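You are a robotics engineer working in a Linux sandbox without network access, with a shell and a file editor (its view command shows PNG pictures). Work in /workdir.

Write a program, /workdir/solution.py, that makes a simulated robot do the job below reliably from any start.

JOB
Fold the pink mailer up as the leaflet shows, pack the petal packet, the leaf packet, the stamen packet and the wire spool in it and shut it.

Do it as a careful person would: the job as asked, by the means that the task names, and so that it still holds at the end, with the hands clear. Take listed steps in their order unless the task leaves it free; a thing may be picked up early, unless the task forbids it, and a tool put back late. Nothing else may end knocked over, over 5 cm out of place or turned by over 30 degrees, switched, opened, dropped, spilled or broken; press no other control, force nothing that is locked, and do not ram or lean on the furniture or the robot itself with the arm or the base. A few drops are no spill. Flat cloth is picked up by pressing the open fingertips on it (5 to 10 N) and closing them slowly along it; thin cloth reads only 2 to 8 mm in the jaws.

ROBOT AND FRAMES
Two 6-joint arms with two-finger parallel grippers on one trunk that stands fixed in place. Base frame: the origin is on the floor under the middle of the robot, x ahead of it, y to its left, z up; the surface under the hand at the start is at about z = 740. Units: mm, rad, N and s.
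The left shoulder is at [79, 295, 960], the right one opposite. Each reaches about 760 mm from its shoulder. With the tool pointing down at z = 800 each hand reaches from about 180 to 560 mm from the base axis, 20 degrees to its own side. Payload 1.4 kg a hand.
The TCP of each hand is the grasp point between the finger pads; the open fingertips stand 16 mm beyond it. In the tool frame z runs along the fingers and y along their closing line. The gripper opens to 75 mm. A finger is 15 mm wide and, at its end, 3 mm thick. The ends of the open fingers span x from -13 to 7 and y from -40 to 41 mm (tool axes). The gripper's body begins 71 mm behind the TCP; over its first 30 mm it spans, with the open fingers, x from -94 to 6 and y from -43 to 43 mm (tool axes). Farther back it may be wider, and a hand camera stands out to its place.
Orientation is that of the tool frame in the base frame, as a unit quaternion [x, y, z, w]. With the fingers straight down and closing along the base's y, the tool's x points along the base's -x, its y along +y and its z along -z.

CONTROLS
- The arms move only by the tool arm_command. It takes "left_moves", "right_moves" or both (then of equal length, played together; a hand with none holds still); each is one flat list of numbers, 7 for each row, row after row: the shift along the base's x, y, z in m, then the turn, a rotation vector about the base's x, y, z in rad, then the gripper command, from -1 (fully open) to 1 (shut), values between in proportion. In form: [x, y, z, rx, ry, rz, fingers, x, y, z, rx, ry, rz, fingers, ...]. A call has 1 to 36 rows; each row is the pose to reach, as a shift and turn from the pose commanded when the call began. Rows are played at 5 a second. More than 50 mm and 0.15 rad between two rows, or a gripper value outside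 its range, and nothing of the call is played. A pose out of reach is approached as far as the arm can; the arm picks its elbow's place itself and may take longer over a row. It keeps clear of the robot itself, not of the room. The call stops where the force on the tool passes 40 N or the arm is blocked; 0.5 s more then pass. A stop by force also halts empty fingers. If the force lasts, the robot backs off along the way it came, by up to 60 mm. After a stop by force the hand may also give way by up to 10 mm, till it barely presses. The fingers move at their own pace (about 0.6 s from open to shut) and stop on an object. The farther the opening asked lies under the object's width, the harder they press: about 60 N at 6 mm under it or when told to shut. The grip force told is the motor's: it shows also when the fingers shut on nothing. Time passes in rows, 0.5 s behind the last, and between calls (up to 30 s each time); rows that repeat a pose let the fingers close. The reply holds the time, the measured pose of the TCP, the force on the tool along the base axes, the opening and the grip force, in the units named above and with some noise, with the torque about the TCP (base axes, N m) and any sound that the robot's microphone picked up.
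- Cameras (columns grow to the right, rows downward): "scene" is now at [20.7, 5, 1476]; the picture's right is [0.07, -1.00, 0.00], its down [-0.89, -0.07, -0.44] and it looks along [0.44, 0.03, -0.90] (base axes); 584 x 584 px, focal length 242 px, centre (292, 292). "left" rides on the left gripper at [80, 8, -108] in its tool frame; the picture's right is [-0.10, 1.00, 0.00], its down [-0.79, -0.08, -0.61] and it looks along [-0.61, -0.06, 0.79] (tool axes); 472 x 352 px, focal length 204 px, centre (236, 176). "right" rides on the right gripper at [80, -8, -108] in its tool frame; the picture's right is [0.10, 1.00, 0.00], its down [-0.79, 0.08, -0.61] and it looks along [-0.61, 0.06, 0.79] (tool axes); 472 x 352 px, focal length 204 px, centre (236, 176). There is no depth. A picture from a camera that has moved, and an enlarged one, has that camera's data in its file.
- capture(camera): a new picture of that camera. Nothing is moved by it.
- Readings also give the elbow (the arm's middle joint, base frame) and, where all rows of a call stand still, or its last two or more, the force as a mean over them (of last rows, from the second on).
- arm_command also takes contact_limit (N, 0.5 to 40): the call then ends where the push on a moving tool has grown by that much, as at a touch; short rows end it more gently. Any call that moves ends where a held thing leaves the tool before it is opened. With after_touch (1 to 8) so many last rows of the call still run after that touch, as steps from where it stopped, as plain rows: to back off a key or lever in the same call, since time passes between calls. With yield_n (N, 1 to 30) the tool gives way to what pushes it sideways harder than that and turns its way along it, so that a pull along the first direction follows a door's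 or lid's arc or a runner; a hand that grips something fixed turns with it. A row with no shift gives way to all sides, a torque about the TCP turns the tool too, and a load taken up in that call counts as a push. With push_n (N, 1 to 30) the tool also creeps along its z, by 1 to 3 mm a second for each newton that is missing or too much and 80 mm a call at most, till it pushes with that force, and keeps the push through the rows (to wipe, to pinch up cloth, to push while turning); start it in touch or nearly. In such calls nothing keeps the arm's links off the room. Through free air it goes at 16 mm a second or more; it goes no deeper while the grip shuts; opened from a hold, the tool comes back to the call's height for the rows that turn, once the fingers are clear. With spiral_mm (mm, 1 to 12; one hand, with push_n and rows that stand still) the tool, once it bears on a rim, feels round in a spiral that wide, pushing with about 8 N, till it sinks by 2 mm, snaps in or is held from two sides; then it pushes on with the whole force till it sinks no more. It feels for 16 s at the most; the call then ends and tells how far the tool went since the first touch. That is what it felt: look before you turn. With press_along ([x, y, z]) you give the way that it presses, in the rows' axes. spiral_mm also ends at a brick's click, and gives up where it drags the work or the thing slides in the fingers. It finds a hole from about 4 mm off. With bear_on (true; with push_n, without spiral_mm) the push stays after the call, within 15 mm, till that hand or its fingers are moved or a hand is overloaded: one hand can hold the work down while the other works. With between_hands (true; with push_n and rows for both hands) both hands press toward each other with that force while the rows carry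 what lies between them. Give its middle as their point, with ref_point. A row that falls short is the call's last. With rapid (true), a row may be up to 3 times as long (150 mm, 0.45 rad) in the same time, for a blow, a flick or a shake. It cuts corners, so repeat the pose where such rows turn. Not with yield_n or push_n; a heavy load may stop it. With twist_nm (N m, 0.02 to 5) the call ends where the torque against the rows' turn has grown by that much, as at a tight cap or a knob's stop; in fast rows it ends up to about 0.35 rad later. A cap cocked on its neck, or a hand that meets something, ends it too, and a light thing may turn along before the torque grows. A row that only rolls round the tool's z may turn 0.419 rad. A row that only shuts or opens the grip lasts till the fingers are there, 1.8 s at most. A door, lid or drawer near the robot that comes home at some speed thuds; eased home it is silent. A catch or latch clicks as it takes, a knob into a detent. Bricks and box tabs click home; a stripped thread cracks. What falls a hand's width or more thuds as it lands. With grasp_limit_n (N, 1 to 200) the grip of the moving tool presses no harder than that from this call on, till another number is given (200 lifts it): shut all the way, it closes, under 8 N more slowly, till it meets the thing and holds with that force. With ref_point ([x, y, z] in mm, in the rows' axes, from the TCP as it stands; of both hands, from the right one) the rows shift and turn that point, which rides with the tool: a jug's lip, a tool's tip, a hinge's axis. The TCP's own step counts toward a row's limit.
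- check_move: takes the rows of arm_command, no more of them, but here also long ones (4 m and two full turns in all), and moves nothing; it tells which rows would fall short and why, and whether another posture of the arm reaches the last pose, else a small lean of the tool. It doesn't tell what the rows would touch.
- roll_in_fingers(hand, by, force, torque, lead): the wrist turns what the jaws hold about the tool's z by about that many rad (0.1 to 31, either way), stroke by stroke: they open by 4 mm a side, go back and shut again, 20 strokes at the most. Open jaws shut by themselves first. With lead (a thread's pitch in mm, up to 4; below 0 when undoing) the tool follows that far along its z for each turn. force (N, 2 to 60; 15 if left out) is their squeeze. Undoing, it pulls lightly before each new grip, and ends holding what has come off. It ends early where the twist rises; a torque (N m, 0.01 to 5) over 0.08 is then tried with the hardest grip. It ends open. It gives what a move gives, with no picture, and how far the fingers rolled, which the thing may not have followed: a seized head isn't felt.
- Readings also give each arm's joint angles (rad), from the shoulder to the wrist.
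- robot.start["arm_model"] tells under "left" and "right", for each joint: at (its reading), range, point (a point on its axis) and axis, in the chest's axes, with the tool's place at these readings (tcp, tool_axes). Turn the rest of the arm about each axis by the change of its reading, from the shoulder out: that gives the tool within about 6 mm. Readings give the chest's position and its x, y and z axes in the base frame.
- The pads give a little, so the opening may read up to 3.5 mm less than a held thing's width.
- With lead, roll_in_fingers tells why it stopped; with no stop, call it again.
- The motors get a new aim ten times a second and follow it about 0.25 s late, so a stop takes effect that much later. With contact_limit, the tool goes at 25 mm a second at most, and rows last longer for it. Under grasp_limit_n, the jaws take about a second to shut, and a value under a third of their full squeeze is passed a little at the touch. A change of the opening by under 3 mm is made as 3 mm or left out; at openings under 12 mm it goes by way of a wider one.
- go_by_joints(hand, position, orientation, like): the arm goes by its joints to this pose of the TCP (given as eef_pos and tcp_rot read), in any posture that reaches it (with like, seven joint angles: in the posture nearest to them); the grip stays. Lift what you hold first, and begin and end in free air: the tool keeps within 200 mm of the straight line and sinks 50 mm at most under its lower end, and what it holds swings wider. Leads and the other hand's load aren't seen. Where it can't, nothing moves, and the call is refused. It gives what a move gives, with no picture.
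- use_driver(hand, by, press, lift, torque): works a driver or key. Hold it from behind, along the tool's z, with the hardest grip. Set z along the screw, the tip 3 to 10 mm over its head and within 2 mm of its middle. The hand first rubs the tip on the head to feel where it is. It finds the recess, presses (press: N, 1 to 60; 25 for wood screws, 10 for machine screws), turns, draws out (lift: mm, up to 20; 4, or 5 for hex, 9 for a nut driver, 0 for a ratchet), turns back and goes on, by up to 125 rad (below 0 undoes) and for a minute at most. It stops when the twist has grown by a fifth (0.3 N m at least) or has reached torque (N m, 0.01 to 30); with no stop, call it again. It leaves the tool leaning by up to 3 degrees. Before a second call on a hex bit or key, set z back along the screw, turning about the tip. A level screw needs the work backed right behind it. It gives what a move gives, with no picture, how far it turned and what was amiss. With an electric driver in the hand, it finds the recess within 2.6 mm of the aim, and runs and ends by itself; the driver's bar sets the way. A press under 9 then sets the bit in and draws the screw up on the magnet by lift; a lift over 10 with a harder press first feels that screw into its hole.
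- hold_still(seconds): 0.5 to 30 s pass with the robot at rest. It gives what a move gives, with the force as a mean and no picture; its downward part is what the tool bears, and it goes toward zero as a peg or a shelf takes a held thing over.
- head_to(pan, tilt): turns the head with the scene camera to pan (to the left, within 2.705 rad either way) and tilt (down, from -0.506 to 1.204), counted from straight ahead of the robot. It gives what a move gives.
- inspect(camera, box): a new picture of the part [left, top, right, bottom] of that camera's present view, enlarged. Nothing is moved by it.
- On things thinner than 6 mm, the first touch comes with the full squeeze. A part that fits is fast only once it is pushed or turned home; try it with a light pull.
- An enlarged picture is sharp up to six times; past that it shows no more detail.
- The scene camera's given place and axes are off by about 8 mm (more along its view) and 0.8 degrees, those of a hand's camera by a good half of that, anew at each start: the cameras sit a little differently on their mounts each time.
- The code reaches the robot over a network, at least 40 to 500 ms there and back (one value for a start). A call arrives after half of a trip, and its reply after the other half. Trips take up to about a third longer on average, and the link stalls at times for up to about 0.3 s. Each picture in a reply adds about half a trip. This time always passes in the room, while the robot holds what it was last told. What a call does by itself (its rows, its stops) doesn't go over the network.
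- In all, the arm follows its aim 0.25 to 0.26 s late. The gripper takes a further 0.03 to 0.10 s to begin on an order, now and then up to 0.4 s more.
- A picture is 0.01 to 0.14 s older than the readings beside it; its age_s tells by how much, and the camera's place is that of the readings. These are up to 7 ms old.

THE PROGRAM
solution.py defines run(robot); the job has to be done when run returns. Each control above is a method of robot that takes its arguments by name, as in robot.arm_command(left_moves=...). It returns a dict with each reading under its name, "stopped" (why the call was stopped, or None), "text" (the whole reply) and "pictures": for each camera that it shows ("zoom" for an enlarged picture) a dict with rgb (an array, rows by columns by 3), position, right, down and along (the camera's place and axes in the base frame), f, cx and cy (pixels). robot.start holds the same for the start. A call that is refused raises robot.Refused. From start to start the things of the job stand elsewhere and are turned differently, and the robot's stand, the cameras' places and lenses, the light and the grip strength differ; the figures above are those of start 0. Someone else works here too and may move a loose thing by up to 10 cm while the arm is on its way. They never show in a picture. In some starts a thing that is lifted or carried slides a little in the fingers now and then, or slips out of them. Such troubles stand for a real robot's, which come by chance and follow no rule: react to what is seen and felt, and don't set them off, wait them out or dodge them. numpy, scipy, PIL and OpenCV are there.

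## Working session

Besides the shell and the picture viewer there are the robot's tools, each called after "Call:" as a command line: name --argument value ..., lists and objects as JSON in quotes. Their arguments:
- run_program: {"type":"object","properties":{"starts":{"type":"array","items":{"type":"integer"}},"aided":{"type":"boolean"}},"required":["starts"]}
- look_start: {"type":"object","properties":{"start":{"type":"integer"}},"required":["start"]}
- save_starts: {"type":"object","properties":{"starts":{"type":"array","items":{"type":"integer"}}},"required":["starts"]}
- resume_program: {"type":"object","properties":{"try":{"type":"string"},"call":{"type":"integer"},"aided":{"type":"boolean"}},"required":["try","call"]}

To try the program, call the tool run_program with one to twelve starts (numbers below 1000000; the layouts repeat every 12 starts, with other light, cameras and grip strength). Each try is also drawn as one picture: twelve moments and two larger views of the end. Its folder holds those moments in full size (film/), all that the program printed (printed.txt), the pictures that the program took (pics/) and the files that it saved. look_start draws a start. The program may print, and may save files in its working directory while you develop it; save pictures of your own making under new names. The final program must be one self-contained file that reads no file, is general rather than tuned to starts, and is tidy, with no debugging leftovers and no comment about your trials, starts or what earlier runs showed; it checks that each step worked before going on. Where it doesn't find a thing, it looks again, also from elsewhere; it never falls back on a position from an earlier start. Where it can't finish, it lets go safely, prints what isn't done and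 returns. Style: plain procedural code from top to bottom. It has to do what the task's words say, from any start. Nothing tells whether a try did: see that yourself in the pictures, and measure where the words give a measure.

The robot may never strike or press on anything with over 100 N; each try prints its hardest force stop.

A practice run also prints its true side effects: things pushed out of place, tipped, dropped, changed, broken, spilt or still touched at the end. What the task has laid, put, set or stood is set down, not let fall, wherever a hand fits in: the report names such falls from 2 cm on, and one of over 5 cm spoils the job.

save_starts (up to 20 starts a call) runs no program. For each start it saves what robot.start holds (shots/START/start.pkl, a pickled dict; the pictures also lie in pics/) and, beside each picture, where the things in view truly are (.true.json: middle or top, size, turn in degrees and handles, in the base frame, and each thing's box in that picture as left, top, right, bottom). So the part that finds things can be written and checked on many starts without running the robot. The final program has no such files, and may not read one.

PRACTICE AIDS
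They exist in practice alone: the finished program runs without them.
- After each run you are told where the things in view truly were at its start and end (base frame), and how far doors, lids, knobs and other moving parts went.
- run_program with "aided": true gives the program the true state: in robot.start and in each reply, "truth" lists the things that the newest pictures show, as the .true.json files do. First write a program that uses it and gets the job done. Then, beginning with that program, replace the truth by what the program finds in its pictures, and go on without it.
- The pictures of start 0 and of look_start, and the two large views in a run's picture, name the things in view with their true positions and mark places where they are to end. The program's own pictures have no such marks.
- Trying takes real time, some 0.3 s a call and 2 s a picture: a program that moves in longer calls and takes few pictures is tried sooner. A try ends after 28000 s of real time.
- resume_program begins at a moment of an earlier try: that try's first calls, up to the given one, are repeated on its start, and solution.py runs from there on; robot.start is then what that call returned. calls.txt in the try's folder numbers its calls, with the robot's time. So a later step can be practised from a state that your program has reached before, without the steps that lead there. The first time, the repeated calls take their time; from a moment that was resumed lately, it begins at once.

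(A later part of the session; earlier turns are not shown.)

```bash
cd /workdir; cat src/p2_vision.py
```

```text
# ---------------------------------------------------------------- pictures

def as_view(picture):
    """A picture as its camera's data, its brightness, and how red and how blue it is against green."""
    rgb = np.log(cv2.GaussianBlur(picture['rgb'].astype(np.float32), (0, 0), 0.7) + 8)
    return dict(position=np.array(picture['position'], float), f=picture['f'], centre=vec(picture['cx'], picture['cy']),
                axes=np.column_stack([picture['right'], picture['down'], picture['along']]),
                bright=np.exp(rgb.max(2)), red=rgb[..., 0] - rgb[..., 1], blue=rgb[..., 2] - rgb[..., 1])


def project(view, points):
    """Column and row of points of the base frame, counted from the middle of the first pixel."""
    seen = (points - view['position']) @ view['axes']
    return view['centre'] - 0.5 + view['f'] * seen[..., :2] / np.maximum(seen[..., 2:], 1)


def cast(view, pixels, z=TABLE):
    """The points at height z that these pixels show."""
    rays = np.insert((pixels + 0.5 - view['centre']) / view['f'], 2, 1, axis=-1) @ view['axes'].T
    return view['position'] + rays * (z - view['position'][2]) / rays[..., 2:]


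def sample(image, pixels, outside=0.0):
    return map_coordinates(image, [pixels[..., 1], pixels[..., 0]], order=1, cval=outside)


def shifted(view, errors):
    return dict(view, position=view['position'] + errors[:3], axes=from_rotvec(errors[3:6]) @ view['axes'])


def scene_view(points):
    """A picture of the scene camera, enlarged to these points."""
    pixels = project(world['scene'], np.array(points))
    box = np.clip(np.r_[pixels.min(0), pixels.max(0) + 1], 0, np.tile(2 * world['scene']['centre'], 2))
    reply = world['robot'].inspect(camera='scene', box=[int(edge) for edge in box])
    return shifted(as_view(reply['pictures']['zoom']), world['scene errors'])


def hand_view(h):
    """A picture of a hand's camera, with the camera's place in the tool frame and the links' angles."""
    view, (p, R) = as_view(world['robot'].capture(camera=h)['pictures'][h]), pose(arms[h]['read'], motor_angles(h))
    return dict(view, position=(view['position'] - p) @ R, axes=R.T @ view['axes'], q=link_angles(h))


def placed(view, model, errors):
    """A hand_view() with the camera's place in the base frame."""
    p, R = pose(model, view['q'])
    return dict(view, position=p + R @ (view['position'] + errors[6:9]),
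                axes=R @ from_rotvec(errors[9:12]) @ view['axes'])


def over_table(view, far):
    """The mask of a picture's part that shows the room in front of the robot, up to x = far."""
    x, y, _ = cast(view, np.indices(view['red'].shape)[::-1].T).T
    return (x > 150) & (x < far) & (abs(y) < 500)


def learn_colours(views):
    """Redness and blueness of the card and of the table's wood, as this camera has them."""
    red, blue, bright = np.hstack([np.array([view['red'], view['blue'], view['bright']])[:, over_table(view, 640)]
                                   for view in views])
    warm = (red > 0.14) & (red < 0.6) & (blue > -1) & (blue < 0.3) & (bright > 90)
    split = -0.2
    for _ in range(8):
        card, wood = (vec(np.median(red[warm & part]), np.median(blue[warm & part]))
                      for part in (blue > split, blue < split))
        split = (card[1] + wood[1]) / 2
    return card, wood


def card_and_wood(view, colours):
    """Masks of what has the card's colour, also where it is overexposed, and of what has the wood's."""
    card, wood = colours
    red, blue, bright = view['red'], view['blue'], view['bright']
    bluer = blue > (card[1] + wood[1]) / 2
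    pink = (red > card[0] * 0.55) & (red < card[0] + 0.45) | (bright > 252) & (red + blue > card.sum() * 0.3)
    return pink & bluer & (bright > 22), ~bluer & (red > wood[0] * 0.4) & (bright > 50)


def largest(mask):
    _, labels, stats, _ = cv2.connectedComponentsWithStats(np.uint8(mask))
    return labels == 1 + np.argmax(np.r_[stats[1:, cv2.CC_STAT_AREA], 0])


def square(size):
    return np.ones((int(size) | 1,) * 2, np.uint8)


# ---------------------------------------------------------------- the mailer in a picture

def number_blank():
    """A map of the flat blank, a pixel a mm, that holds each panel's number; its origin is at (300, 300)."""
    numbers = np.full((600, 600), -1, np.int16)
    for number, (*_, outline) in enumerate(PANELS.values()):
        cv2.fillPoly(numbers, [np.int32(np.round(np.array(outline) + 300))], number)
    return numbers


def trace_cut_edges():
    """Points 4 mm apart on the blank's cut edges: their panels' numbers, places, outward normals, and whether
    they lie on the outline rather than in a slit."""
    found = []
    for number, (*_, outline) in enumerate(PANELS.values()):
        for a, b in zip(np.array(outline), np.roll(outline, -1, axis=0)):
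            length = norm(b - a)
            for t in np.arange(2, length - 1.9, 4) / length:
                point, out = a + (b - a) * t, vec(b[1] - a[1], a[0] - b[0]) / length
                free = [BLANK[tuple(np.int32(np.round(point + out * gap + 300))[::-1])] < 0 for gap in (1.6, 6)]
                if free[0]:
                    found.append((number, (*point, 0), (*out, 0), free[1]))
    return [np.array(column) for column in zip(*found)]


BLANK = number_blank()
EDGE_PANELS, EDGE_POINTS, EDGE_NORMALS, ON_OUTLINE = trace_cut_edges()
OUTLINES = [np.insert(np.array(outline, float), 2, 0, axis=1) for *_, outline in PANELS.values()]


def mark_card(view):
    """Add maps of the card's faces (1, else -1, and 0 where the background looks the same), of contours, and of
    cut edges, which show as thin pale lines."""
    mm = view['f'] / norm(vec(420, 0, TABLE + 60) - view['position'])
    first = world['first view']
    scale = view['f'] / first['f']
    enlarge = np.c_[scale * np.eye(2), view['centre'] - 0.5 - scale * (first['centre'] - 0.5)]
    was_pink, was_pale = (cv2.warpAffine(first[key], enlarge, view['red'].shape[::-1]) for key in ('pink', 'pale'))
    pink, wood = card_and_wood(view, world['colours'])
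    faces = np.select([pink, ~wood & (view['bright'] > 245)], [1 - was_pink, 1 - was_pale], -1).astype(np.float32)
    pale = np.clip(1 - view['red'] / world['colours'][0][0], 0, 0.7) / 0.7
    lines = cv2.morphologyEx(pale, cv2.MORPH_TOPHAT, square(7 * mm))
    slope = np.hypot(*np.gradient(np.log(view['bright']))) + np.hypot(*np.gradient(view['blue']))
    return dict(view, mm=mm, faces=faces, lines=cv2.GaussianBlur(lines, (0, 0), mm),
                contours=cv2.GaussianBlur(np.minimum(slope * 8, 1), (0, 0), mm))


def silhouette(view, poses):
    mask = np.zeros(view['faces'].shape, np.uint8)
    for outline, (R, t) in zip(OUTLINES, poses.values()):
        face = 1.5 * np.sign((view['position'] - t) @ R[:, 2]) * UP
        cv2.fillPoly(mask, [np.int32(8 * project(view, (outline + face) @ R.T + t))], 1, shift=3)
    return mask


def likeness(view, shape):
    """How well a mailer of this shape explains a picture: about the mm² of card that it accounts for."""
    poses = panel_poses(shape)
    mask = silhouette(view, poses)
    faces = cv2.mean(view['faces'], mask)[0] * cv2.countNonZero(mask) / view['mm'] ** 2

    R, t = (np.array(part) for part in zip(*poses.values()))
    eyes = np.einsum('pi,pij->pj', view['position'] - t, R)
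    near = 1.5 * np.sign(eyes) * UP
    rays = eyes[EDGE_PANELS] - EDGE_POINTS
    rays /= norm(rays)[:, None]
    facing, length = (rays * EDGE_NORMALS).sum(1), np.hypot((rays * EDGE_NORMALS).sum(1), rays[:, 2])
    points = EDGE_POINTS + near[EDGE_PANELS] * (facing < 0.2)[:, None]
    points = np.einsum('nij,nj->ni', R[EDGE_PANELS], points) + t[EDGE_PANELS]
    flat = (points[None] - t[:, None]) @ R
    part = flat[..., 2:] / (flat[..., 2:] - eyes[:, None, 2:] + 1e-9)
    through = np.clip(flat + (eyes[:, None] - flat) * part + 300.5, 0, 599).astype(int)
    hidden = ((BLANK[through[..., 1], through[..., 0]] == np.arange(len(R))[:, None]) & (part[..., 0] > 0.003)).any(0)
    pixels = project(view, points)
    return faces + ~hidden @ (40 * facing * (facing > 0.2) * (sample(view['lines'], pixels) - 0.15)
                              + 12 * length * (sample(view['contours'], pixels) - 0.3))


def fit_shape(view, shape, creases):
    """Change a shape's place and the angles of these creases till it explains the picture best.
    Where the picture tells little, a crease keeps its angle."""
    expected = {name: shape[name] for name in creases}
    slides = [{'x': 1}, {'y': 1}, {'bearing': 0.5}]
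    folds = [{name: 1} for name in creases]
    pairs = [{'back': 1, 'lid': -1.3}, {'lid': 1, 'tuck': -2}]
    pairs += [{h + ' outer': 1, h + other: -2} for h in HANDS for other in (' top', ' inner')]
    folds += [pair for pair in pairs if set(pair) <= set(creases)]

    def best_of(way, sizes):
        trials = [{**shape, **{key: shape[key] + size * part for key, part in way.items()}} for size in sizes]
        return max((trial for trial in trials if all(-45 < trial[name] < 145 for name in creases)), default=shape,
                   key=lambda trial: likeness(view, trial) - sum(5 * min(abs(trial[name] - angle), 30)
                                                                 for name, angle in expected.items()))

    for reach, ways in ((16, slides), (6, slides), (2, slides), (None, folds), (2, slides + folds), (None, folds),
                        (1, slides + folds), (0.5, slides + folds)):
        for _ in range(8 if reach else 1):
            before = shape
            for way in ways:
                shape = best_of(way, (0, -reach, reach) if reach else np.arange(-120, 121, 3))
            if shape == before:
                break
    return shape


def unexplained(view, shape):
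    """The share of the card in a picture that lies outside a shape."""
    card = largest(cv2.morphologyEx(np.uint8(view['faces'] > 0), cv2.MORPH_OPEN, square(5)))
    return 1 - cv2.dilate(silhouette(view, panel_poses(shape)), square(4 * view['mm']))[card].mean() if card.any() else 1


def search(view, shapes):
    """The place, anywhere in a picture, at which one of these shapes fits best."""
    def middle(mask):
        return cast(view, np.argwhere(mask)[:, ::-1].mean(0), TABLE + 20)

    card = largest(cv2.morphologyEx(np.uint8((view['faces'] > 0) & over_table(view, 800)), cv2.MORPH_OPEN, square(3)))
    if not card.any():
        raise Setback('the mailer is not in view')
    guesses = [dict(shape, x=420, y=0, bearing=bearing) for shape in shapes for bearing in range(-180, 180, 6)]
    for guess in guesses:
        guess['x'], guess['y'], _ = (420, 0, 0) + middle(card) - middle(silhouette(view, panel_poses(guess)))
    return fit_shape(view, max(guesses, key=lambda guess: likeness(view, guess)), [])


def mark_outside(view, colours):
    """Add a map of how many pixels each one lies outside the card (inside: below 0), and of where that is sure."""
    card, wood = card_and_wood(view, colours)
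    card = largest(cv2.morphologyEx(np.uint8(card), cv2.MORPH_OPEN, square(3)))
    wood = cv2.morphologyEx(np.uint8(wood), cv2.MORPH_OPEN, square(5)) > 0
    to_card, to_wood = (cv2.distanceTransform(np.uint8(~mask), cv2.DIST_L2, cv2.DIST_MASK_PRECISE)
                        for mask in (card, wood))
    hidden = cv2.morphologyEx(np.uint8(~card & ~wood), cv2.MORPH_OPEN, square(5))
    hidden[[0, -1]] = hidden[:, [0, -1]] = 1
    return dict(view, outside=cv2.GaussianBlur(to_card - to_wood, (0, 0), 1), sure=1.0 - cv2.dilate(hidden, square(9)))


def outline_pixels(view, shape):
    """Where the flat blank's outline lies in a picture; of an edge that faces the camera its foot shows."""
    R, t = panel_poses(shape)['floor']
    points, normals = EDGE_POINTS[ON_OUTLINE] @ R.T + t, EDGE_NORMALS[ON_OUTLINE] @ R.T
    points[:, 2] += np.where(((view['position'] - points) * normals).sum(1) > 0, -0.8, 1.5)
    return project(view, points)


def fit_outline(views, pixels_of, spreads):
    """The errors, of about these spreads, with which pixels_of(errors) lie on the blank's outline in all views,
    and the share of the outline that then does."""
    errors = np.zeros(len(spreads))
    for tolerance in (20, 10, 5, 2.5, 1.5, 1.2):
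        seen = [sample(view['sure'], pixels) > 0.5 for view, pixels in zip(views, pixels_of(errors))]

        def misfit(scaled):
            found = np.concatenate([sample(view['outside'], np.clip(pixels[use], 0, vec(*view['sure'].shape[::-1]) - 1))
                                    for view, pixels, use in zip(views, pixels_of(scaled * spreads), seen)])
            return np.r_[found / np.hypot(1, found / tolerance) / 4, scaled]

        fit = least_squares(misfit, errors / spreads + 1e-3, diff_step=1e-2, max_nfev=8)
        errors = fit.x * spreads
    return errors, np.mean(abs(fit.fun[:-len(spreads)]) < 0.25)


# ---------------------------------------------------------------- the things to pack in a picture

SIZES = {'petal packet': (64, 46, 18), 'leaf packet': (60, 36, 17), 'stamen packet': (50, 30, 17),
         'wire spool': (40, 40, 17)}


def coloured_patches(view, name, colours):
    """The hulls of the patches in a thing's colour that lie over the table, the largest first."""
    red, blue = view['red'] - colours[1][0], view['blue'] - colours[1][1]
    mask = {'petal packet': (red > 0.55) & (blue > 0.15), 'leaf packet': (red < -0.35) & (blue < 0.05),
            'stamen packet': (red > -0.25) & (blue < -0.5), 'wire spool': (red < -0.38) & (blue > 0.55)}[name]
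    mask = cv2.morphologyEx(np.uint8(mask & (view['bright'] > 35)), cv2.MORPH_CLOSE, square(5))
    patches = []
    for blob in cv2.findContours(mask, cv2.RETR_EXTERNAL, cv2.CHAIN_APPROX_NONE)[0]:
        hull = np.float32(cv2.convexHull(blob))
        outline = cast(view, hull[:, 0], TABLE + 10)
        area, (x, y, _) = cv2.contourArea(np.float32(outline[:, :2])), outline.mean(0)
        if 60 < area < 7000 and world['edge'] - 30 < x < world['edge'] + 520 and abs(y) < 660:
            patches.append((area, hull))
    return [hull for _, hull in sorted(patches, key=lambda patch: -patch[0])[:3]]


def coloured_corners(name, place):
    """Corners of a thing's coloured part: the whole of a packet, the round label of the spool."""
    length, width, height = SIZES[name]
    if length == width:
        corners = [16.5 * level(angle) + height * UP for angle in range(0, 360, 30)]
    else:
        corners = [(X * length / 2, Y * width / 2, Z * height) for X in (-1, 1) for Y in (-1, 1) for Z in (0, 1)]
    return np.array(corners) @ turn(UP, place[2]).T + (*place[:2], TABLE)


def find_thing(view, name, colours):
    """A thing's x, y and the bearing of its long side, or None if the picture does not show it whole."""
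    for hull in coloured_patches(view, name, colours):
        def overlap(place):
            outline = cv2.convexHull(np.float32(project(view, coloured_corners(name, place))))
            common = cv2.intersectConvexConvex(hull, outline)[0]
            return common / (cv2.contourArea(hull) + cv2.contourArea(outline) - common)

        x, y, _ = cast(view, hull[:, 0], TABLE + 10).mean(0)
        place = max((vec(x, y, bearing) for bearing in range(0, 180, 15)), key=overlap)
        for step in (6, 6, 3, 3, 1.5, 1.5, 0.7, 0.4):
            for way in np.diag([1, 1, 2]):
                place = max((place + way * step * k for k in (0, -1, 1)), key=overlap)
        if overlap(place) > 0.6:
            return place
    return None


# ---------------------------------------------------------------- looking round

def table_view():
    return scene_view([(x, y, TABLE) for x in (140, 900) for y in (-640, 640)])


def mailer_view():
    """A picture of the mailer as it is expected to be, with a margin."""
    corners = np.vstack([outline @ R.T + t for outline, (R, t) in zip(OUTLINES, panel_poses(mailer).values())])
    return scene_view(np.vstack([corners + 50 * level(bearing) for bearing in (0, 90, 180, 270)]))


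def locate(name, overview):
    """find_thing() in pictures enlarged to the patches of the thing's colour in an overview."""
    for hull in coloured_patches(overview, name, world['colours']):
        spot = cast(overview, hull[:, 0], TABLE + 10).mean(0)
        place = find_thing(scene_view([spot + 110 * level(bearing) for bearing in (0, 90, 180, 270)]), name,
                           world['colours'])
        if place is not None:
            return place
    return None


def survey():
    """Learn the colours, the table's extent and the background, and find the flat blank."""
    view = world['first view'] = table_view()
    world['colours'] = learn_colours([view])
    pink, wood = card_and_wood(view, world['colours'])
    blank = largest(cv2.morphologyEx(np.uint8(pink & over_table(view, 780)), cv2.MORPH_OPEN, square(5)))
    apart = cv2.dilate(np.uint8(blank), square(7)) == 0
    view['pink'], view['pale'] = (cv2.dilate(np.float32(mask & apart), square(3))
                                  for mask in (pink, ~wood & (view['bright'] > 150)))
    view['table'] = np.float32(blank | wood & (view['bright'] > 0.6 * np.median(view['bright'][wood])))
    rows = [x for x in range(150, 400, 5) if np.mean(on_table([(x, y) for y in range(-300, 301, 10)])) < 0.7]
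    world['edge'] = max(rows, default=150)
    mailer.update(search(mark_card(view), [{name: 0 for name in PANELS if name != 'floor'}]))


def find_mailer(creases):
    """Fit the mailer's place and these creases to a new picture, which is returned. If the mailer is not as
    expected, it is searched for on the whole table, also in the shape that it was last seen in."""
    for again in (False, True):
        if again:
            mailer.update(search(mark_card(table_view()), [mailer, world['last seen']]))
        view = mark_card(mailer_view())
        mailer.update(fit_shape(view, dict(mailer), creases))
        if unexplained(view, mailer) < 0.04:
            break
    world['last seen'] = dict(mailer)
    return view


def on_table(places):
    view = world['first view']
    return sample(view['table'], project(view, np.insert(np.array(places, float), 2, TABLE, axis=1))) > 0.5


def calibrate_scene_camera():
    """Fit the scene camera's mount, and the flat blank's place, to the blank's outline."""
    view = mark_outside(mailer_view(), world['colours'])

    def blank(errors):
        return {**mailer, **{key: mailer[key] + error for key, error in zip(('x', 'y', 'bearing'), errors[6:])}}

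    errors, share = fit_outline([view], lambda errors: [outline_pixels(shifted(view, errors), blank(errors))],
                                vec(8, 8, 12, 0.014, 0.014, 0.014, 40, 40, 5))
    if share < 0.6:
        raise Setback('the flat mailer was not found')
    world['scene errors'] = errors[:6]
    world['first view'] = shifted(world['first view'], errors)
    mailer.update(blank(errors))
    world['last seen'] = dict(mailer)


def calibrate_arm(h):
    """Look at the flat blank from many poses, and fit the arm's errors to those pictures."""
    chance, poses = np.random.default_rng(len(h)), []
    while len(poses) < 12:
        roll = -30 * SIDE[h] + chance.uniform(-100, 100)
        p = vec(390, (at(0, 40)[1] + 80 * SIDE[h]) / 2, TABLE) + chance.uniform((-70, -100, 50), (90, 100, 100))
        R = from_rotvec(chance.uniform(-0.65, 0.65, 3) * (1, 1, 0)) @ tool(roll)
        if within_reach(h, p, R, floor=70) and (p + HULL @ R.T)[:, 0].max() < 580:
            poses.append((roll, p, R))
    views = []
    for _, p, R in sorted(poses, key=lambda entry: entry[0]):
        move({h: [dict(p=p + 15 * UP, R=R, g=0, swing=True), dict(p=p, n=2), dict(n=1)]}, speed=42)
        views.append(hand_view(h))
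    stand_by(h)
    colours = learn_colours([placed(view, arms[h]['read'], np.zeros(18)) for view in views])
    views = [mark_outside(view, colours) for view in views]

    def pixels_of(errors):
        model = corrected(arms[h]['read'], errors)
        return [outline_pixels(placed(view, model, errors), mailer) for view in views]

    errors, share = fit_outline(views, pixels_of, np.repeat([0.03, 0.07, 5, 0.008, 20, 0.03], 3))
    if share < 0.7:
        raise Setback(f'the {h} hand did not see the mailer where it was expected')
    arms[h].update(true=corrected(arms[h]['read'], errors), errors=errors, colours=colours)
    arms[h]['p'], arms[h]['R'] = pose(arms[h]['true'], arms[h]['q'])
```

```bash
cd /workdir; cat src/p4_things.py src/p5_main.py src/harness.py src/b.sh src/mk.sh dev/l.sh
```

```text
# ---------------------------------------------------------------- the things to pack

# For each thing, in the order of packing: where the fingertips come down in the box, how far they then slide, the
# hand's lean, and how far in front of the thing's middle they grip it.
SLOTS = {'petal packet': ((-41, 0), (0, 0), 30, 5), 'leaf packet': ((14, 0), (-19, 0), 30, 4),
         'stamen packet': ((43, 6), (0, 5), 30, 13), 'wire spool': ((45, -27), (0, 4), 18, 0)}
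GRIP_HEIGHT = 6


def nearer_hand(place):
    return LEFT if place[1] > 0 else RIGHT


def find_things():
    """Note the place of each thing that lies in view outside the box."""
    overview = table_view()
    places = {name: locate(name, overview) for name in SIZES if name not in world['packed']}
    world['things'] = {name: place for name, place in places.items() if place is not None}


def free_of_others(name, points, margin):
    return all(norm(np.array(points)[:, :2] - place[:2]).min() > np.hypot(*SIZES[other][:2]) / 2 + margin
               for other, place in world['things'].items() if other != name)


def choose_grip(h, name, place, leans, exact, ahead=0):
    """A way point for the open hand round a thing, the hand's roll and lean, and its roll against the thing.
    If exact, the jaws close squarely on the long sides."""
    length, width, _ = SIZES[name]
    if length == width:
        twists = [(wrap(roll - place[2]), width) for roll in (0, -30, 30, -60, 60, -90, 90, -120, 120)]
    else:
        twists = [(twist + flip, span) for twist, span in [(0, width)] + [(12, width), (-12, width), (90, length)] * (not exact)
                  for flip in (0, 180)]
    for (twist, span), lean in ((twist, lean) for twist in twists for lean in leans):
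        roll = place[2] + twist
        p, R = vec(*place[:2], TABLE + GRIP_HEIGHT) - ahead * level(roll), tool(roll, roll + 180, lean)
        g = min(span + 28, 75)
        if (free_of_others(name, [p + R[:, 1] * g / 2, p - R[:, 1] * g / 2], 10)
                and within_reach(h, p, R) and within_reach(h, p + 40 * UP, R)):
            return dict(p=p, R=R, g=g, at=NONE), span, twist, lean
    return None


def take_thing(h, name, *manner):
    """Hover over a thing till the hand's camera shows it at rest, grip it and lift it a little."""
    place = world['things'][name]
    grip = choose_grip(h, name, place, *manner)
    for _ in range(4):
        if grip is None:
            break
        move({h: [dict(grip[0], by=40 * UP, swing=True), dict(n=1)]}, speed=40)
        seen = find_thing(placed(hand_view(h), arms[h]['true'], arms[h]['errors']), name, arms[h]['colours'])
        if seen is None:
            break
        seen[2] = place[2] + wrap(seen[2] - place[2], 180) * (name != 'wire spool')
        before, place, grip = grip, seen, choose_grip(h, name, seen, *manner)
        if grip and norm(grip[0]['p'] - before[0]['p']) < 12 and norm(to_rotvec(grip[0]['R'] @ before[0]['R'].T)) < 0.25:
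            point, span, twist, lean = grip
            move({h: [dict(point, by=28 * UP, n=2), dict(point, v=12)]})
            move({h: dict(g=0, n=7)}, grasp_limit_n=12)
            if not -7 < opening(h) - span < 6:
                break
            move({h: dict(by=28 * UP, v=14)})
            return twist, lean
    raise Setback(f'the {name} could not be gripped')


def set_down(h, name, way, clearance):
    """Carry what the hand holds along way points, set it down and let go."""
    move({h: way}, speed=25)
    if opening(h) < SIZES[name][1] - 8:
        raise Setback(f'the {name} has slipped out')
    move({h: [dict(F=-1.0 * UP, n=2), dict(g=opening(h) + clearance, n=4), dict(F=NONE, n=1), dict(by=90 * UP, v=18)]})


def park(name):
    """Put a thing aside, out of the way of the folding and ready to be packed."""
    h = nearer_hand(world['things'][name])
    spots = [vec(max(365, world['edge'] + 60) + x, y * SIDE[h], TABLE + GRIP_HEIGHT)
             for y in (440, 480) for x in (0, 105, 50, 150)]
    spots = [spot for spot in spots if free_of_others(name, [spot], 55)
             and on_table([spot[:2] + 35 * level(bearing)[:2] for bearing in (0, 90, 180, 270)]).all()]
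    if not spots:
        raise Setback(f'there is no room for the {name}')
    twist, lean = take_thing(h, name, (15, 0, 30, -24, 40), False)
    rolls = (-30 * SIDE[h], 0) if name == 'wire spool' else sorted((wrap(twist), wrap(twist + 180)), key=abs)
    poses = [(spot, tool(roll + off, roll + off + 180, lean)) for off in (0, 25, -25, 50, -50, 90)
             for spot in spots for roll in rolls]
    p, R = next((pose for pose in poses if within_reach(h, *pose)), (arms[h]['p'] - 28 * UP, arms[h]['R']))
    set_down(h, name, [dict(p=p + 28 * UP, R=R, swing=True), dict(p=p, v=10)], 20)


def packing_grip(name):
    """choose_grip()'s last arguments for a grip that fits into the box."""
    return SLOTS[name][2:3], True, SLOTS[name][3]


def pack(name):
    """Take a thing, lift it over the side wall and set it down in its slot."""
    h, ((X, Y), slide, lean, _) = nearer_hand(world['things'][name]), SLOTS[name]
    take_thing(h, name, *packing_grip(name))
    set_down(h, name, [dict(p=beside(h, 190, Y - 15, 34), R=aim(0, 180, lean), swing=True),
                       dict(p=beside(h, 170, Y - 15, 88)), dict(p=at(X, Y - 15, 88)), dict(p=at(X, Y, 84), v=8),
                       dict(p=at(X, Y, 30), v=12), dict(by=-UP * (25 - GRIP_HEIGHT), v=7),
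                       dict(by=along(*slide), n=5), dict(by=-2 * UP, n=2)], 9)


def in_box(view, name):
    for hull in coloured_patches(view, name, world['colours']):
        X, Y, _ = local(cast(view, hull[:, 0], TABLE + 20).mean(0))
        if abs(X) < 80 and abs(Y) < 50:
            return True
    return False


# ---------------------------------------------------------------- the job

def begin(robot):
    world.update({'robot': robot, 'reply': robot.start, 'scene': as_view(robot.start['pictures']['scene']),
                  'scene errors': np.zeros(6), 'creased': set(), 'clicks': 0, 'tabs': dict.fromkeys(HANDS, 0),
                  'things': {}, 'packed': [], 'calibrated': False})
    for h in HANDS:
        model = arm_model(robot.start['arm_model'][h])
        arms[h] = dict(read=model, true=model, errors=np.zeros(18), F=NONE, at=NONE, way=np.zeros(6))
        take_stock(h)


def calibrate():
    """Bring the cameras and the arms into one frame, with the flat blank as their gauge."""
    stand_by()
    survey()
    calibrate_scene_camera()
    before = dict(mailer)
    for h in HANDS:
        calibrate_arm(h)
    look()
    if np.hypot(mailer['x'] - before['x'], mailer['y'] - before['y']) > 6:
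        raise Setback('the blank was moved meanwhile')
    world['calibrated'] = True


def locked(h):
    return world['tabs'][h] >= 2


def look():
    """See where the mailer is, how its creases stand and what lies in it."""
    stand_by()
    fixed = {name for h in filter(locked, HANDS)
             for name in ('front', 'back', h + ' front ear', h + ' back ear', *side_angles(h, 0, 0, 0))}
    for name in fixed:
        mailer[name] = 81 if 'top' in name else 99 if 'inner' in name else 90
    view = find_mailer([name for name in PANELS if name in world['creased'] - fixed])
    if all(map(locked, HANDS)) and mailer['tuck'] < 40:
        world['packed'] = [name for name in SIZES if in_box(view, name)]


def lid_in_way(h):
    return mailer['back'] < 82 or mailer[h + ' wing'] > 6 or mailer['back'] + mailer['lid'] > 92


def next_step():
    """The first step of the job that is still to do, and its arguments; None when all is done."""
    if not world['calibrated']:
        return calibrate,
    unlocked = [h for h in (RIGHT, LEFT) if not locked(h)]
    if len(unlocked) == 2 and not any('ear' in name for name in world['creased']):
        if 'front' not in world['creased']:
            find_things()
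            for name, (x, y, _) in sorted(world['things'].items(), key=lambda thing: -abs(thing[1][1])):
                if abs(y) < 410:
                    return park, name
        if mailer['front'] < 35 and not lies_at(*work_place('front')):
            return slide_blank, *work_place('front')
        if mailer['front'] < 70:
            return fold_front,
        if mailer['back'] < 30:
            return raise_back,
        if mailer['back'] < 76:
            return (fold_back,) if lies_at(*work_place('back')) else (bring, 'back')
    for h in unlocked:
        if open_ears(h):
            return fold_ears, h
    for h in unlocked:
        if mailer[h + ' outer'] > 80 and mailer[h + ' top'] + mailer[h + ' inner'] > 150:
            return press_side, h
        return right_lid if lid_in_way(h) else raise_side if mailer[h + ' outer'] < 30 else fold_side, h
    for name in SLOTS:
        if name not in world['packed']:
            find_things()
            if name not in world['things']:
                raise Setback(f'the {name} is not in view')
            place = world['things'][name]
            return pack if choose_grip(nearer_hand(place), name, place, *packing_grip(name)) else park, name
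    if mailer['tuck'] < 45:
        return fold_tuck,
    if min(mailer[h + ' wing'] for h in HANDS) < 70 or mailer['lid'] < 20:
        return fold_wings,
    if mailer['lid'] < 84:
        return shut_lid,
    return None


def let_go():
    """After a setback: open the jaws a little, draw both hands back from the work and aim the arms anew."""
    for h in HANDS:
        take_stock(h)
    for h in HANDS:
        if norm(arms[h]['p'][:2] - (210, 470 * SIDE[h])) > 40:
            for way in (dict(g=min(opening(h) + 25, 75), n=4), dict(by=-70 * arms[h]['R'][:, 2], v=15), dict(by=40 * UP)):
                try:
                    move({h: way})
                except Setback:
                    pass
        aim_anew(h)


def run(robot):
    begin(robot)
    tries, setbacks = {}, 0
    while setbacks < 12:
        try:
            if world['calibrated']:
                look()
            step = next_step()
            if step is None:
                print('The mailer is folded, packed and shut.')
                return
            tries[step] = tries.get(step, 0) + 1
            if tries[step] > (10 if step[0] is slide_blank else 4):
                break
            perform(step)
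        except (Setback, robot.Refused) as setback:
            print('Setback:', setback)
            setbacks += 1
            let_go()
    print('Not done')


def perform(step):
    step[0](*step[1:])
# ======== dev harness
import pickle,sys,time,base64,zlib,traceback
np.set_printoptions(precision=1,suppress=True,linewidth=220)
LOG=open('log.txt','w'); DEV=dict(truth={},shown={},rec=[],calls=0,states={},stop=None,zoom=(),resume=None,hook=None)
def log(*a): print(*a,file=LOG,flush=True)
SHORT={'front wall':'front','back wall':'back','lid':'lid','tuck flap':'tuck'}
for _s in HANDS: SHORT.update({_s+' outer wall':_s+' outer',_s+' wall top':_s+' top',_s+' inner wall':_s+' inner',_s+' front ear':_s+' front ear',_s+' back ear':_s+' back ear',_s+' lid wing':_s+' wing'})
def ab(k): return k.replace('left ','L').replace('right ','R').replace('front ear','fe').replace('back ear','be').replace('outer','O').replace('inner','I').replace('top','S').replace('wing','W').replace('front','F').replace('back','K').replace('bearing','b')
def short(s): return ' '.join('%s=%.0f'%(ab(k),v) for k,v in s.items() if abs(v)>.6)
def iv(v): return '(%s)'%','.join('%.0f'%x for x in v)
def true_shape():
    d={SHORT[n[12:]]:t['now'] for n,t in DEV['truth'].items() if 'now' in t}; t=DEV['truth'].get('pink mailer')
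    if t:
        d.update(x=t['centre'][0],y=t['centre'][1],bearing=wrap(t['yaw']+90),tilt=t['tilt'])
        if 'gauge' in DEV: d['x'],d['y'],_=mine(vec(d['x'],d['y'],0)); d['bearing']=wrap(d['bearing']+DEV['gauge'][0])
    return d
def mine(p): a,t,m=DEV['gauge']; return turn(UP,a)@(np.array(p,float)-t)+m
def true_things():
    s=true_shape(); out=[]
    for n in SIZES:
        t=DEV['truth'].get(n)
        if t and 'gauge' in DEV:
            p=mine(t['centre']); l=(p-vec(s['x'],s['y'],TABLE))@turn(UP,s['bearing']-90)
            out.append('%s%s%s'%(n[:2],'in'+iv([*l,wrap(t['yaw']-s['bearing'],180)]) if norm(l[:2])<110 else iv([*p[:2],p[2]-TABLE,wrap(t['yaw'],180)]),' tilt%d'%t['tilt'] if t['tilt']>3 else ''))
    return out
def news():
    s=true_shape(); ch={k:v for k,v in s.items() if abs(v-DEV['shown'].get(k,0))>1.6}; DEV['shown'].update(ch)
    return ' '.join('%s=%.0f'%(ab(k),v) for k,v in ch.items())
class Spy:
    def __init__(s,r): s.r=r; s.start=r.start; s.Refused=r.Refused; s.note(r.start)
    def note(s,r):
        for t in r.get('truth',[]): DEV['truth'][t['name']]=t
    def __getattr__(s,n):
        def f(**k):
            r=getattr(s.r,n)(**k); s.note(r); DEV['calls']+=1
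            if n in('inspect','capture'):
                p=list(r['pictures'].values())[0]; DEV['rec'].append(dict(call=DEV['calls'],by=sys._getframe(2).f_code.co_name,kind=k['camera'],pic={a:b for a,b in p.items() if a!='rgb'},truth=true_shape(),mailer=dict(mailer)))
            else:
                extra=[l for l in r['text'].splitlines() if l.startswith(('heard','stopped')) or 'reach' in l or 'leant' in l or 'short' in l]
                if extra: log('  NOTE',DEV['calls'],extra)
            return r
        return f
def who():
    f=sys._getframe(2); names=[]
    while f and f.f_code.co_name not in('perform','run'):
        if f.f_code.co_name not in('move','play','<module>','_play','wait'): names.append('%s:%d'%(f.f_code.co_name,f.f_lineno-f.f_code.co_firstlineno))
        f=f.f_back
    return names
_play=play
def play(steps,options):
    names=who(); want={h:steps[-1][h]['p'] for h in steps[0]}
    try: _play(steps,options)
    finally:
        if names and not any(n.startswith(('stand_by','calibrate')) for n in names):
            log('  #%d %s'%(DEV['calls'],names[0]),*['%s%s e%s g%.0f'%(h[0],iv(local(where(h)[0])),iv((where(h)[0]-want[h])@turn(UP,mailer['bearing']-90)),opening(h)) for h in want],'|',news())
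    if any(n.split(':')[0] in DEV['zoom'] or n in DEV['zoom'] for n in names[:1]): scene_view([at(0,0,50)+190*level(b) for b in(0,90,180,270)])
_wait=wait
def wait(seconds): _wait(seconds); log('  #%d wait |'%DEV['calls'],news())
def state():
    w={k:v for k,v in world.items() if k not in('robot','reply','scene','first view')}; f=world['first view']
    w['first view']={k:(np.uint8(v) if k in('pink','pale','table') else v) for k,v in f.items() if k not in('red','blue','bright')}
    return base64.b85encode(zlib.compress(pickle.dumps(dict(world=w,mailer=dict(mailer),gauge=DEV.get('gauge'),arms={h:{k:arms[h].get(k) for k in('read','errors','colours')} for h in HANDS})))).decode()
_look=look
def look():
    _look(); t=true_shape()
    if 'gauge' not in DEV and 'x' in t:
        m=DEV['cal']; DEV['gauge']=(wrap(m['bearing']-t['bearing']),vec(t['x'],t['y'],0),vec(m['x'],m['y'],0)); t=true_shape()
    DEV['shown']=dict(t); DEV['states'][DEV['calls']]=state(); dump()
    log('LOOK #%d t=%.0f'%(DEV['calls'],world['reply']['time_s']),short(mailer),'u%.3f'%DEV.get('un',0),'| ERR',' '.join('%s%+.0f'%(ab(k),wrap(mailer[k]-v)) for k,v in t.items() if k in mailer and abs(wrap(mailer[k]-v))>(2 if k in('x','y','bearing') else 4)),*([x for x in true_things() if 'in(' in x or 'tilt' in x]),world['packed'] or '')
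_un=unexplained
def unexplained(view,shape): DEV['un']=_un(view,shape); return DEV['un']
_csc=calibrate_scene_camera
def calibrate_scene_camera(): _csc(); DEV['cal']=dict(mailer)
_ft=find_things
def find_things(): _ft(); log('  things',*['%s%s'%(n[:2],iv(p)) for n,p in world['things'].items()],'| true',*true_things())
_f1=find_thing
def find_thing(view,name,colours):
    p=_f1(view,name,colours)
    if 'q' in view: log('  hand sees',name[:2],p if p is None else iv(p),'| true',*[x for x in true_things() if x[:2]==name[:2]])
    return p
_perform=perform
class Quit(BaseException): pass
def perform(step):
    if DEV['stop'] and DEV['stop'](step): raise Quit
    log('STEP',step[0].__name__,*[a if isinstance(a,str) else '%.0f'%a for a in step[1:]])
    try: _perform(step)
    except Setback as e: log('SETBACK',e); raise
def dump(): pickle.dump(dict(rec=DEV['rec'],states=DEV['states']),open('rec.pkl','wb'))
_begin=begin
def begin(robot):
    _begin(robot)
    if DEV['resume']:
        d=pickle.loads(zlib.decompress(base64.b85decode(DEV['resume']))); world.update(d['world']); mailer.update(d['mailer']); DEV['gauge']=d['gauge']; world['calibrated']=True
        for k in('pink','pale','table'): world['first view'][k]=np.float32(world['first view'][k])
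        for h in HANDS:
            a=arms[h]; a.update(d['arms'][h]); a['true']=corrected(a['read'],a['errors']); take_stock(h); aim_anew(h)
        if DEV['hook']: DEV['hook']()
_run=run
def run(robot):
    try: _run(Spy(robot))
    except Quit: log('QUIT')
    except Exception: log('CRASH',traceback.format_exc()); raise
    finally: dump(); log('END t=%.0f'%world['reply']['time_s'],short(true_shape()),*true_things())
#!/bin/bash
# b.sh ['dev python code'] [RUN CALL]: dev build
cd /workdir/src; cat p1_core.py p2_vision.py p3_steps.py p4_things.py p5_main.py harness.py > ../solution.py
echo "$1" >> ../solution.py
if [ -n "$2" ]; then python3 -c "
import pickle,glob;d=pickle.load(open(glob.glob('/workdir/runs/$2/rec.pkl')[0],'rb'))['states'];print('DEV[\"resume\"]=%r'%d[$3])" >> ../solution.py; fi
python3 -m pyflakes ../solution.py 2>/dev/null | grep -v redefinition | head; python3 -m py_compile ../solution.py
#!/bin/bash
cd /workdir/src; cat "$@" > ../solution.py
#!/bin/bash
# l.sh RUN_start [grep -v pattern]: steps and looks only;  full log with -f
d=/workdir/runs/$1
if [ "$2" = "-f" ]; then awk -v a="$3" -v b="$4" '{ if (match($0,/#[0-9]+/)) n=substr($0,RSTART+1,RLENGTH-1)+0; if (n>=a && n<=b) print }' $d/log.txt
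else grep -v '^  #' $d/log.txt | cut -c1-${2:-260}; fi
```

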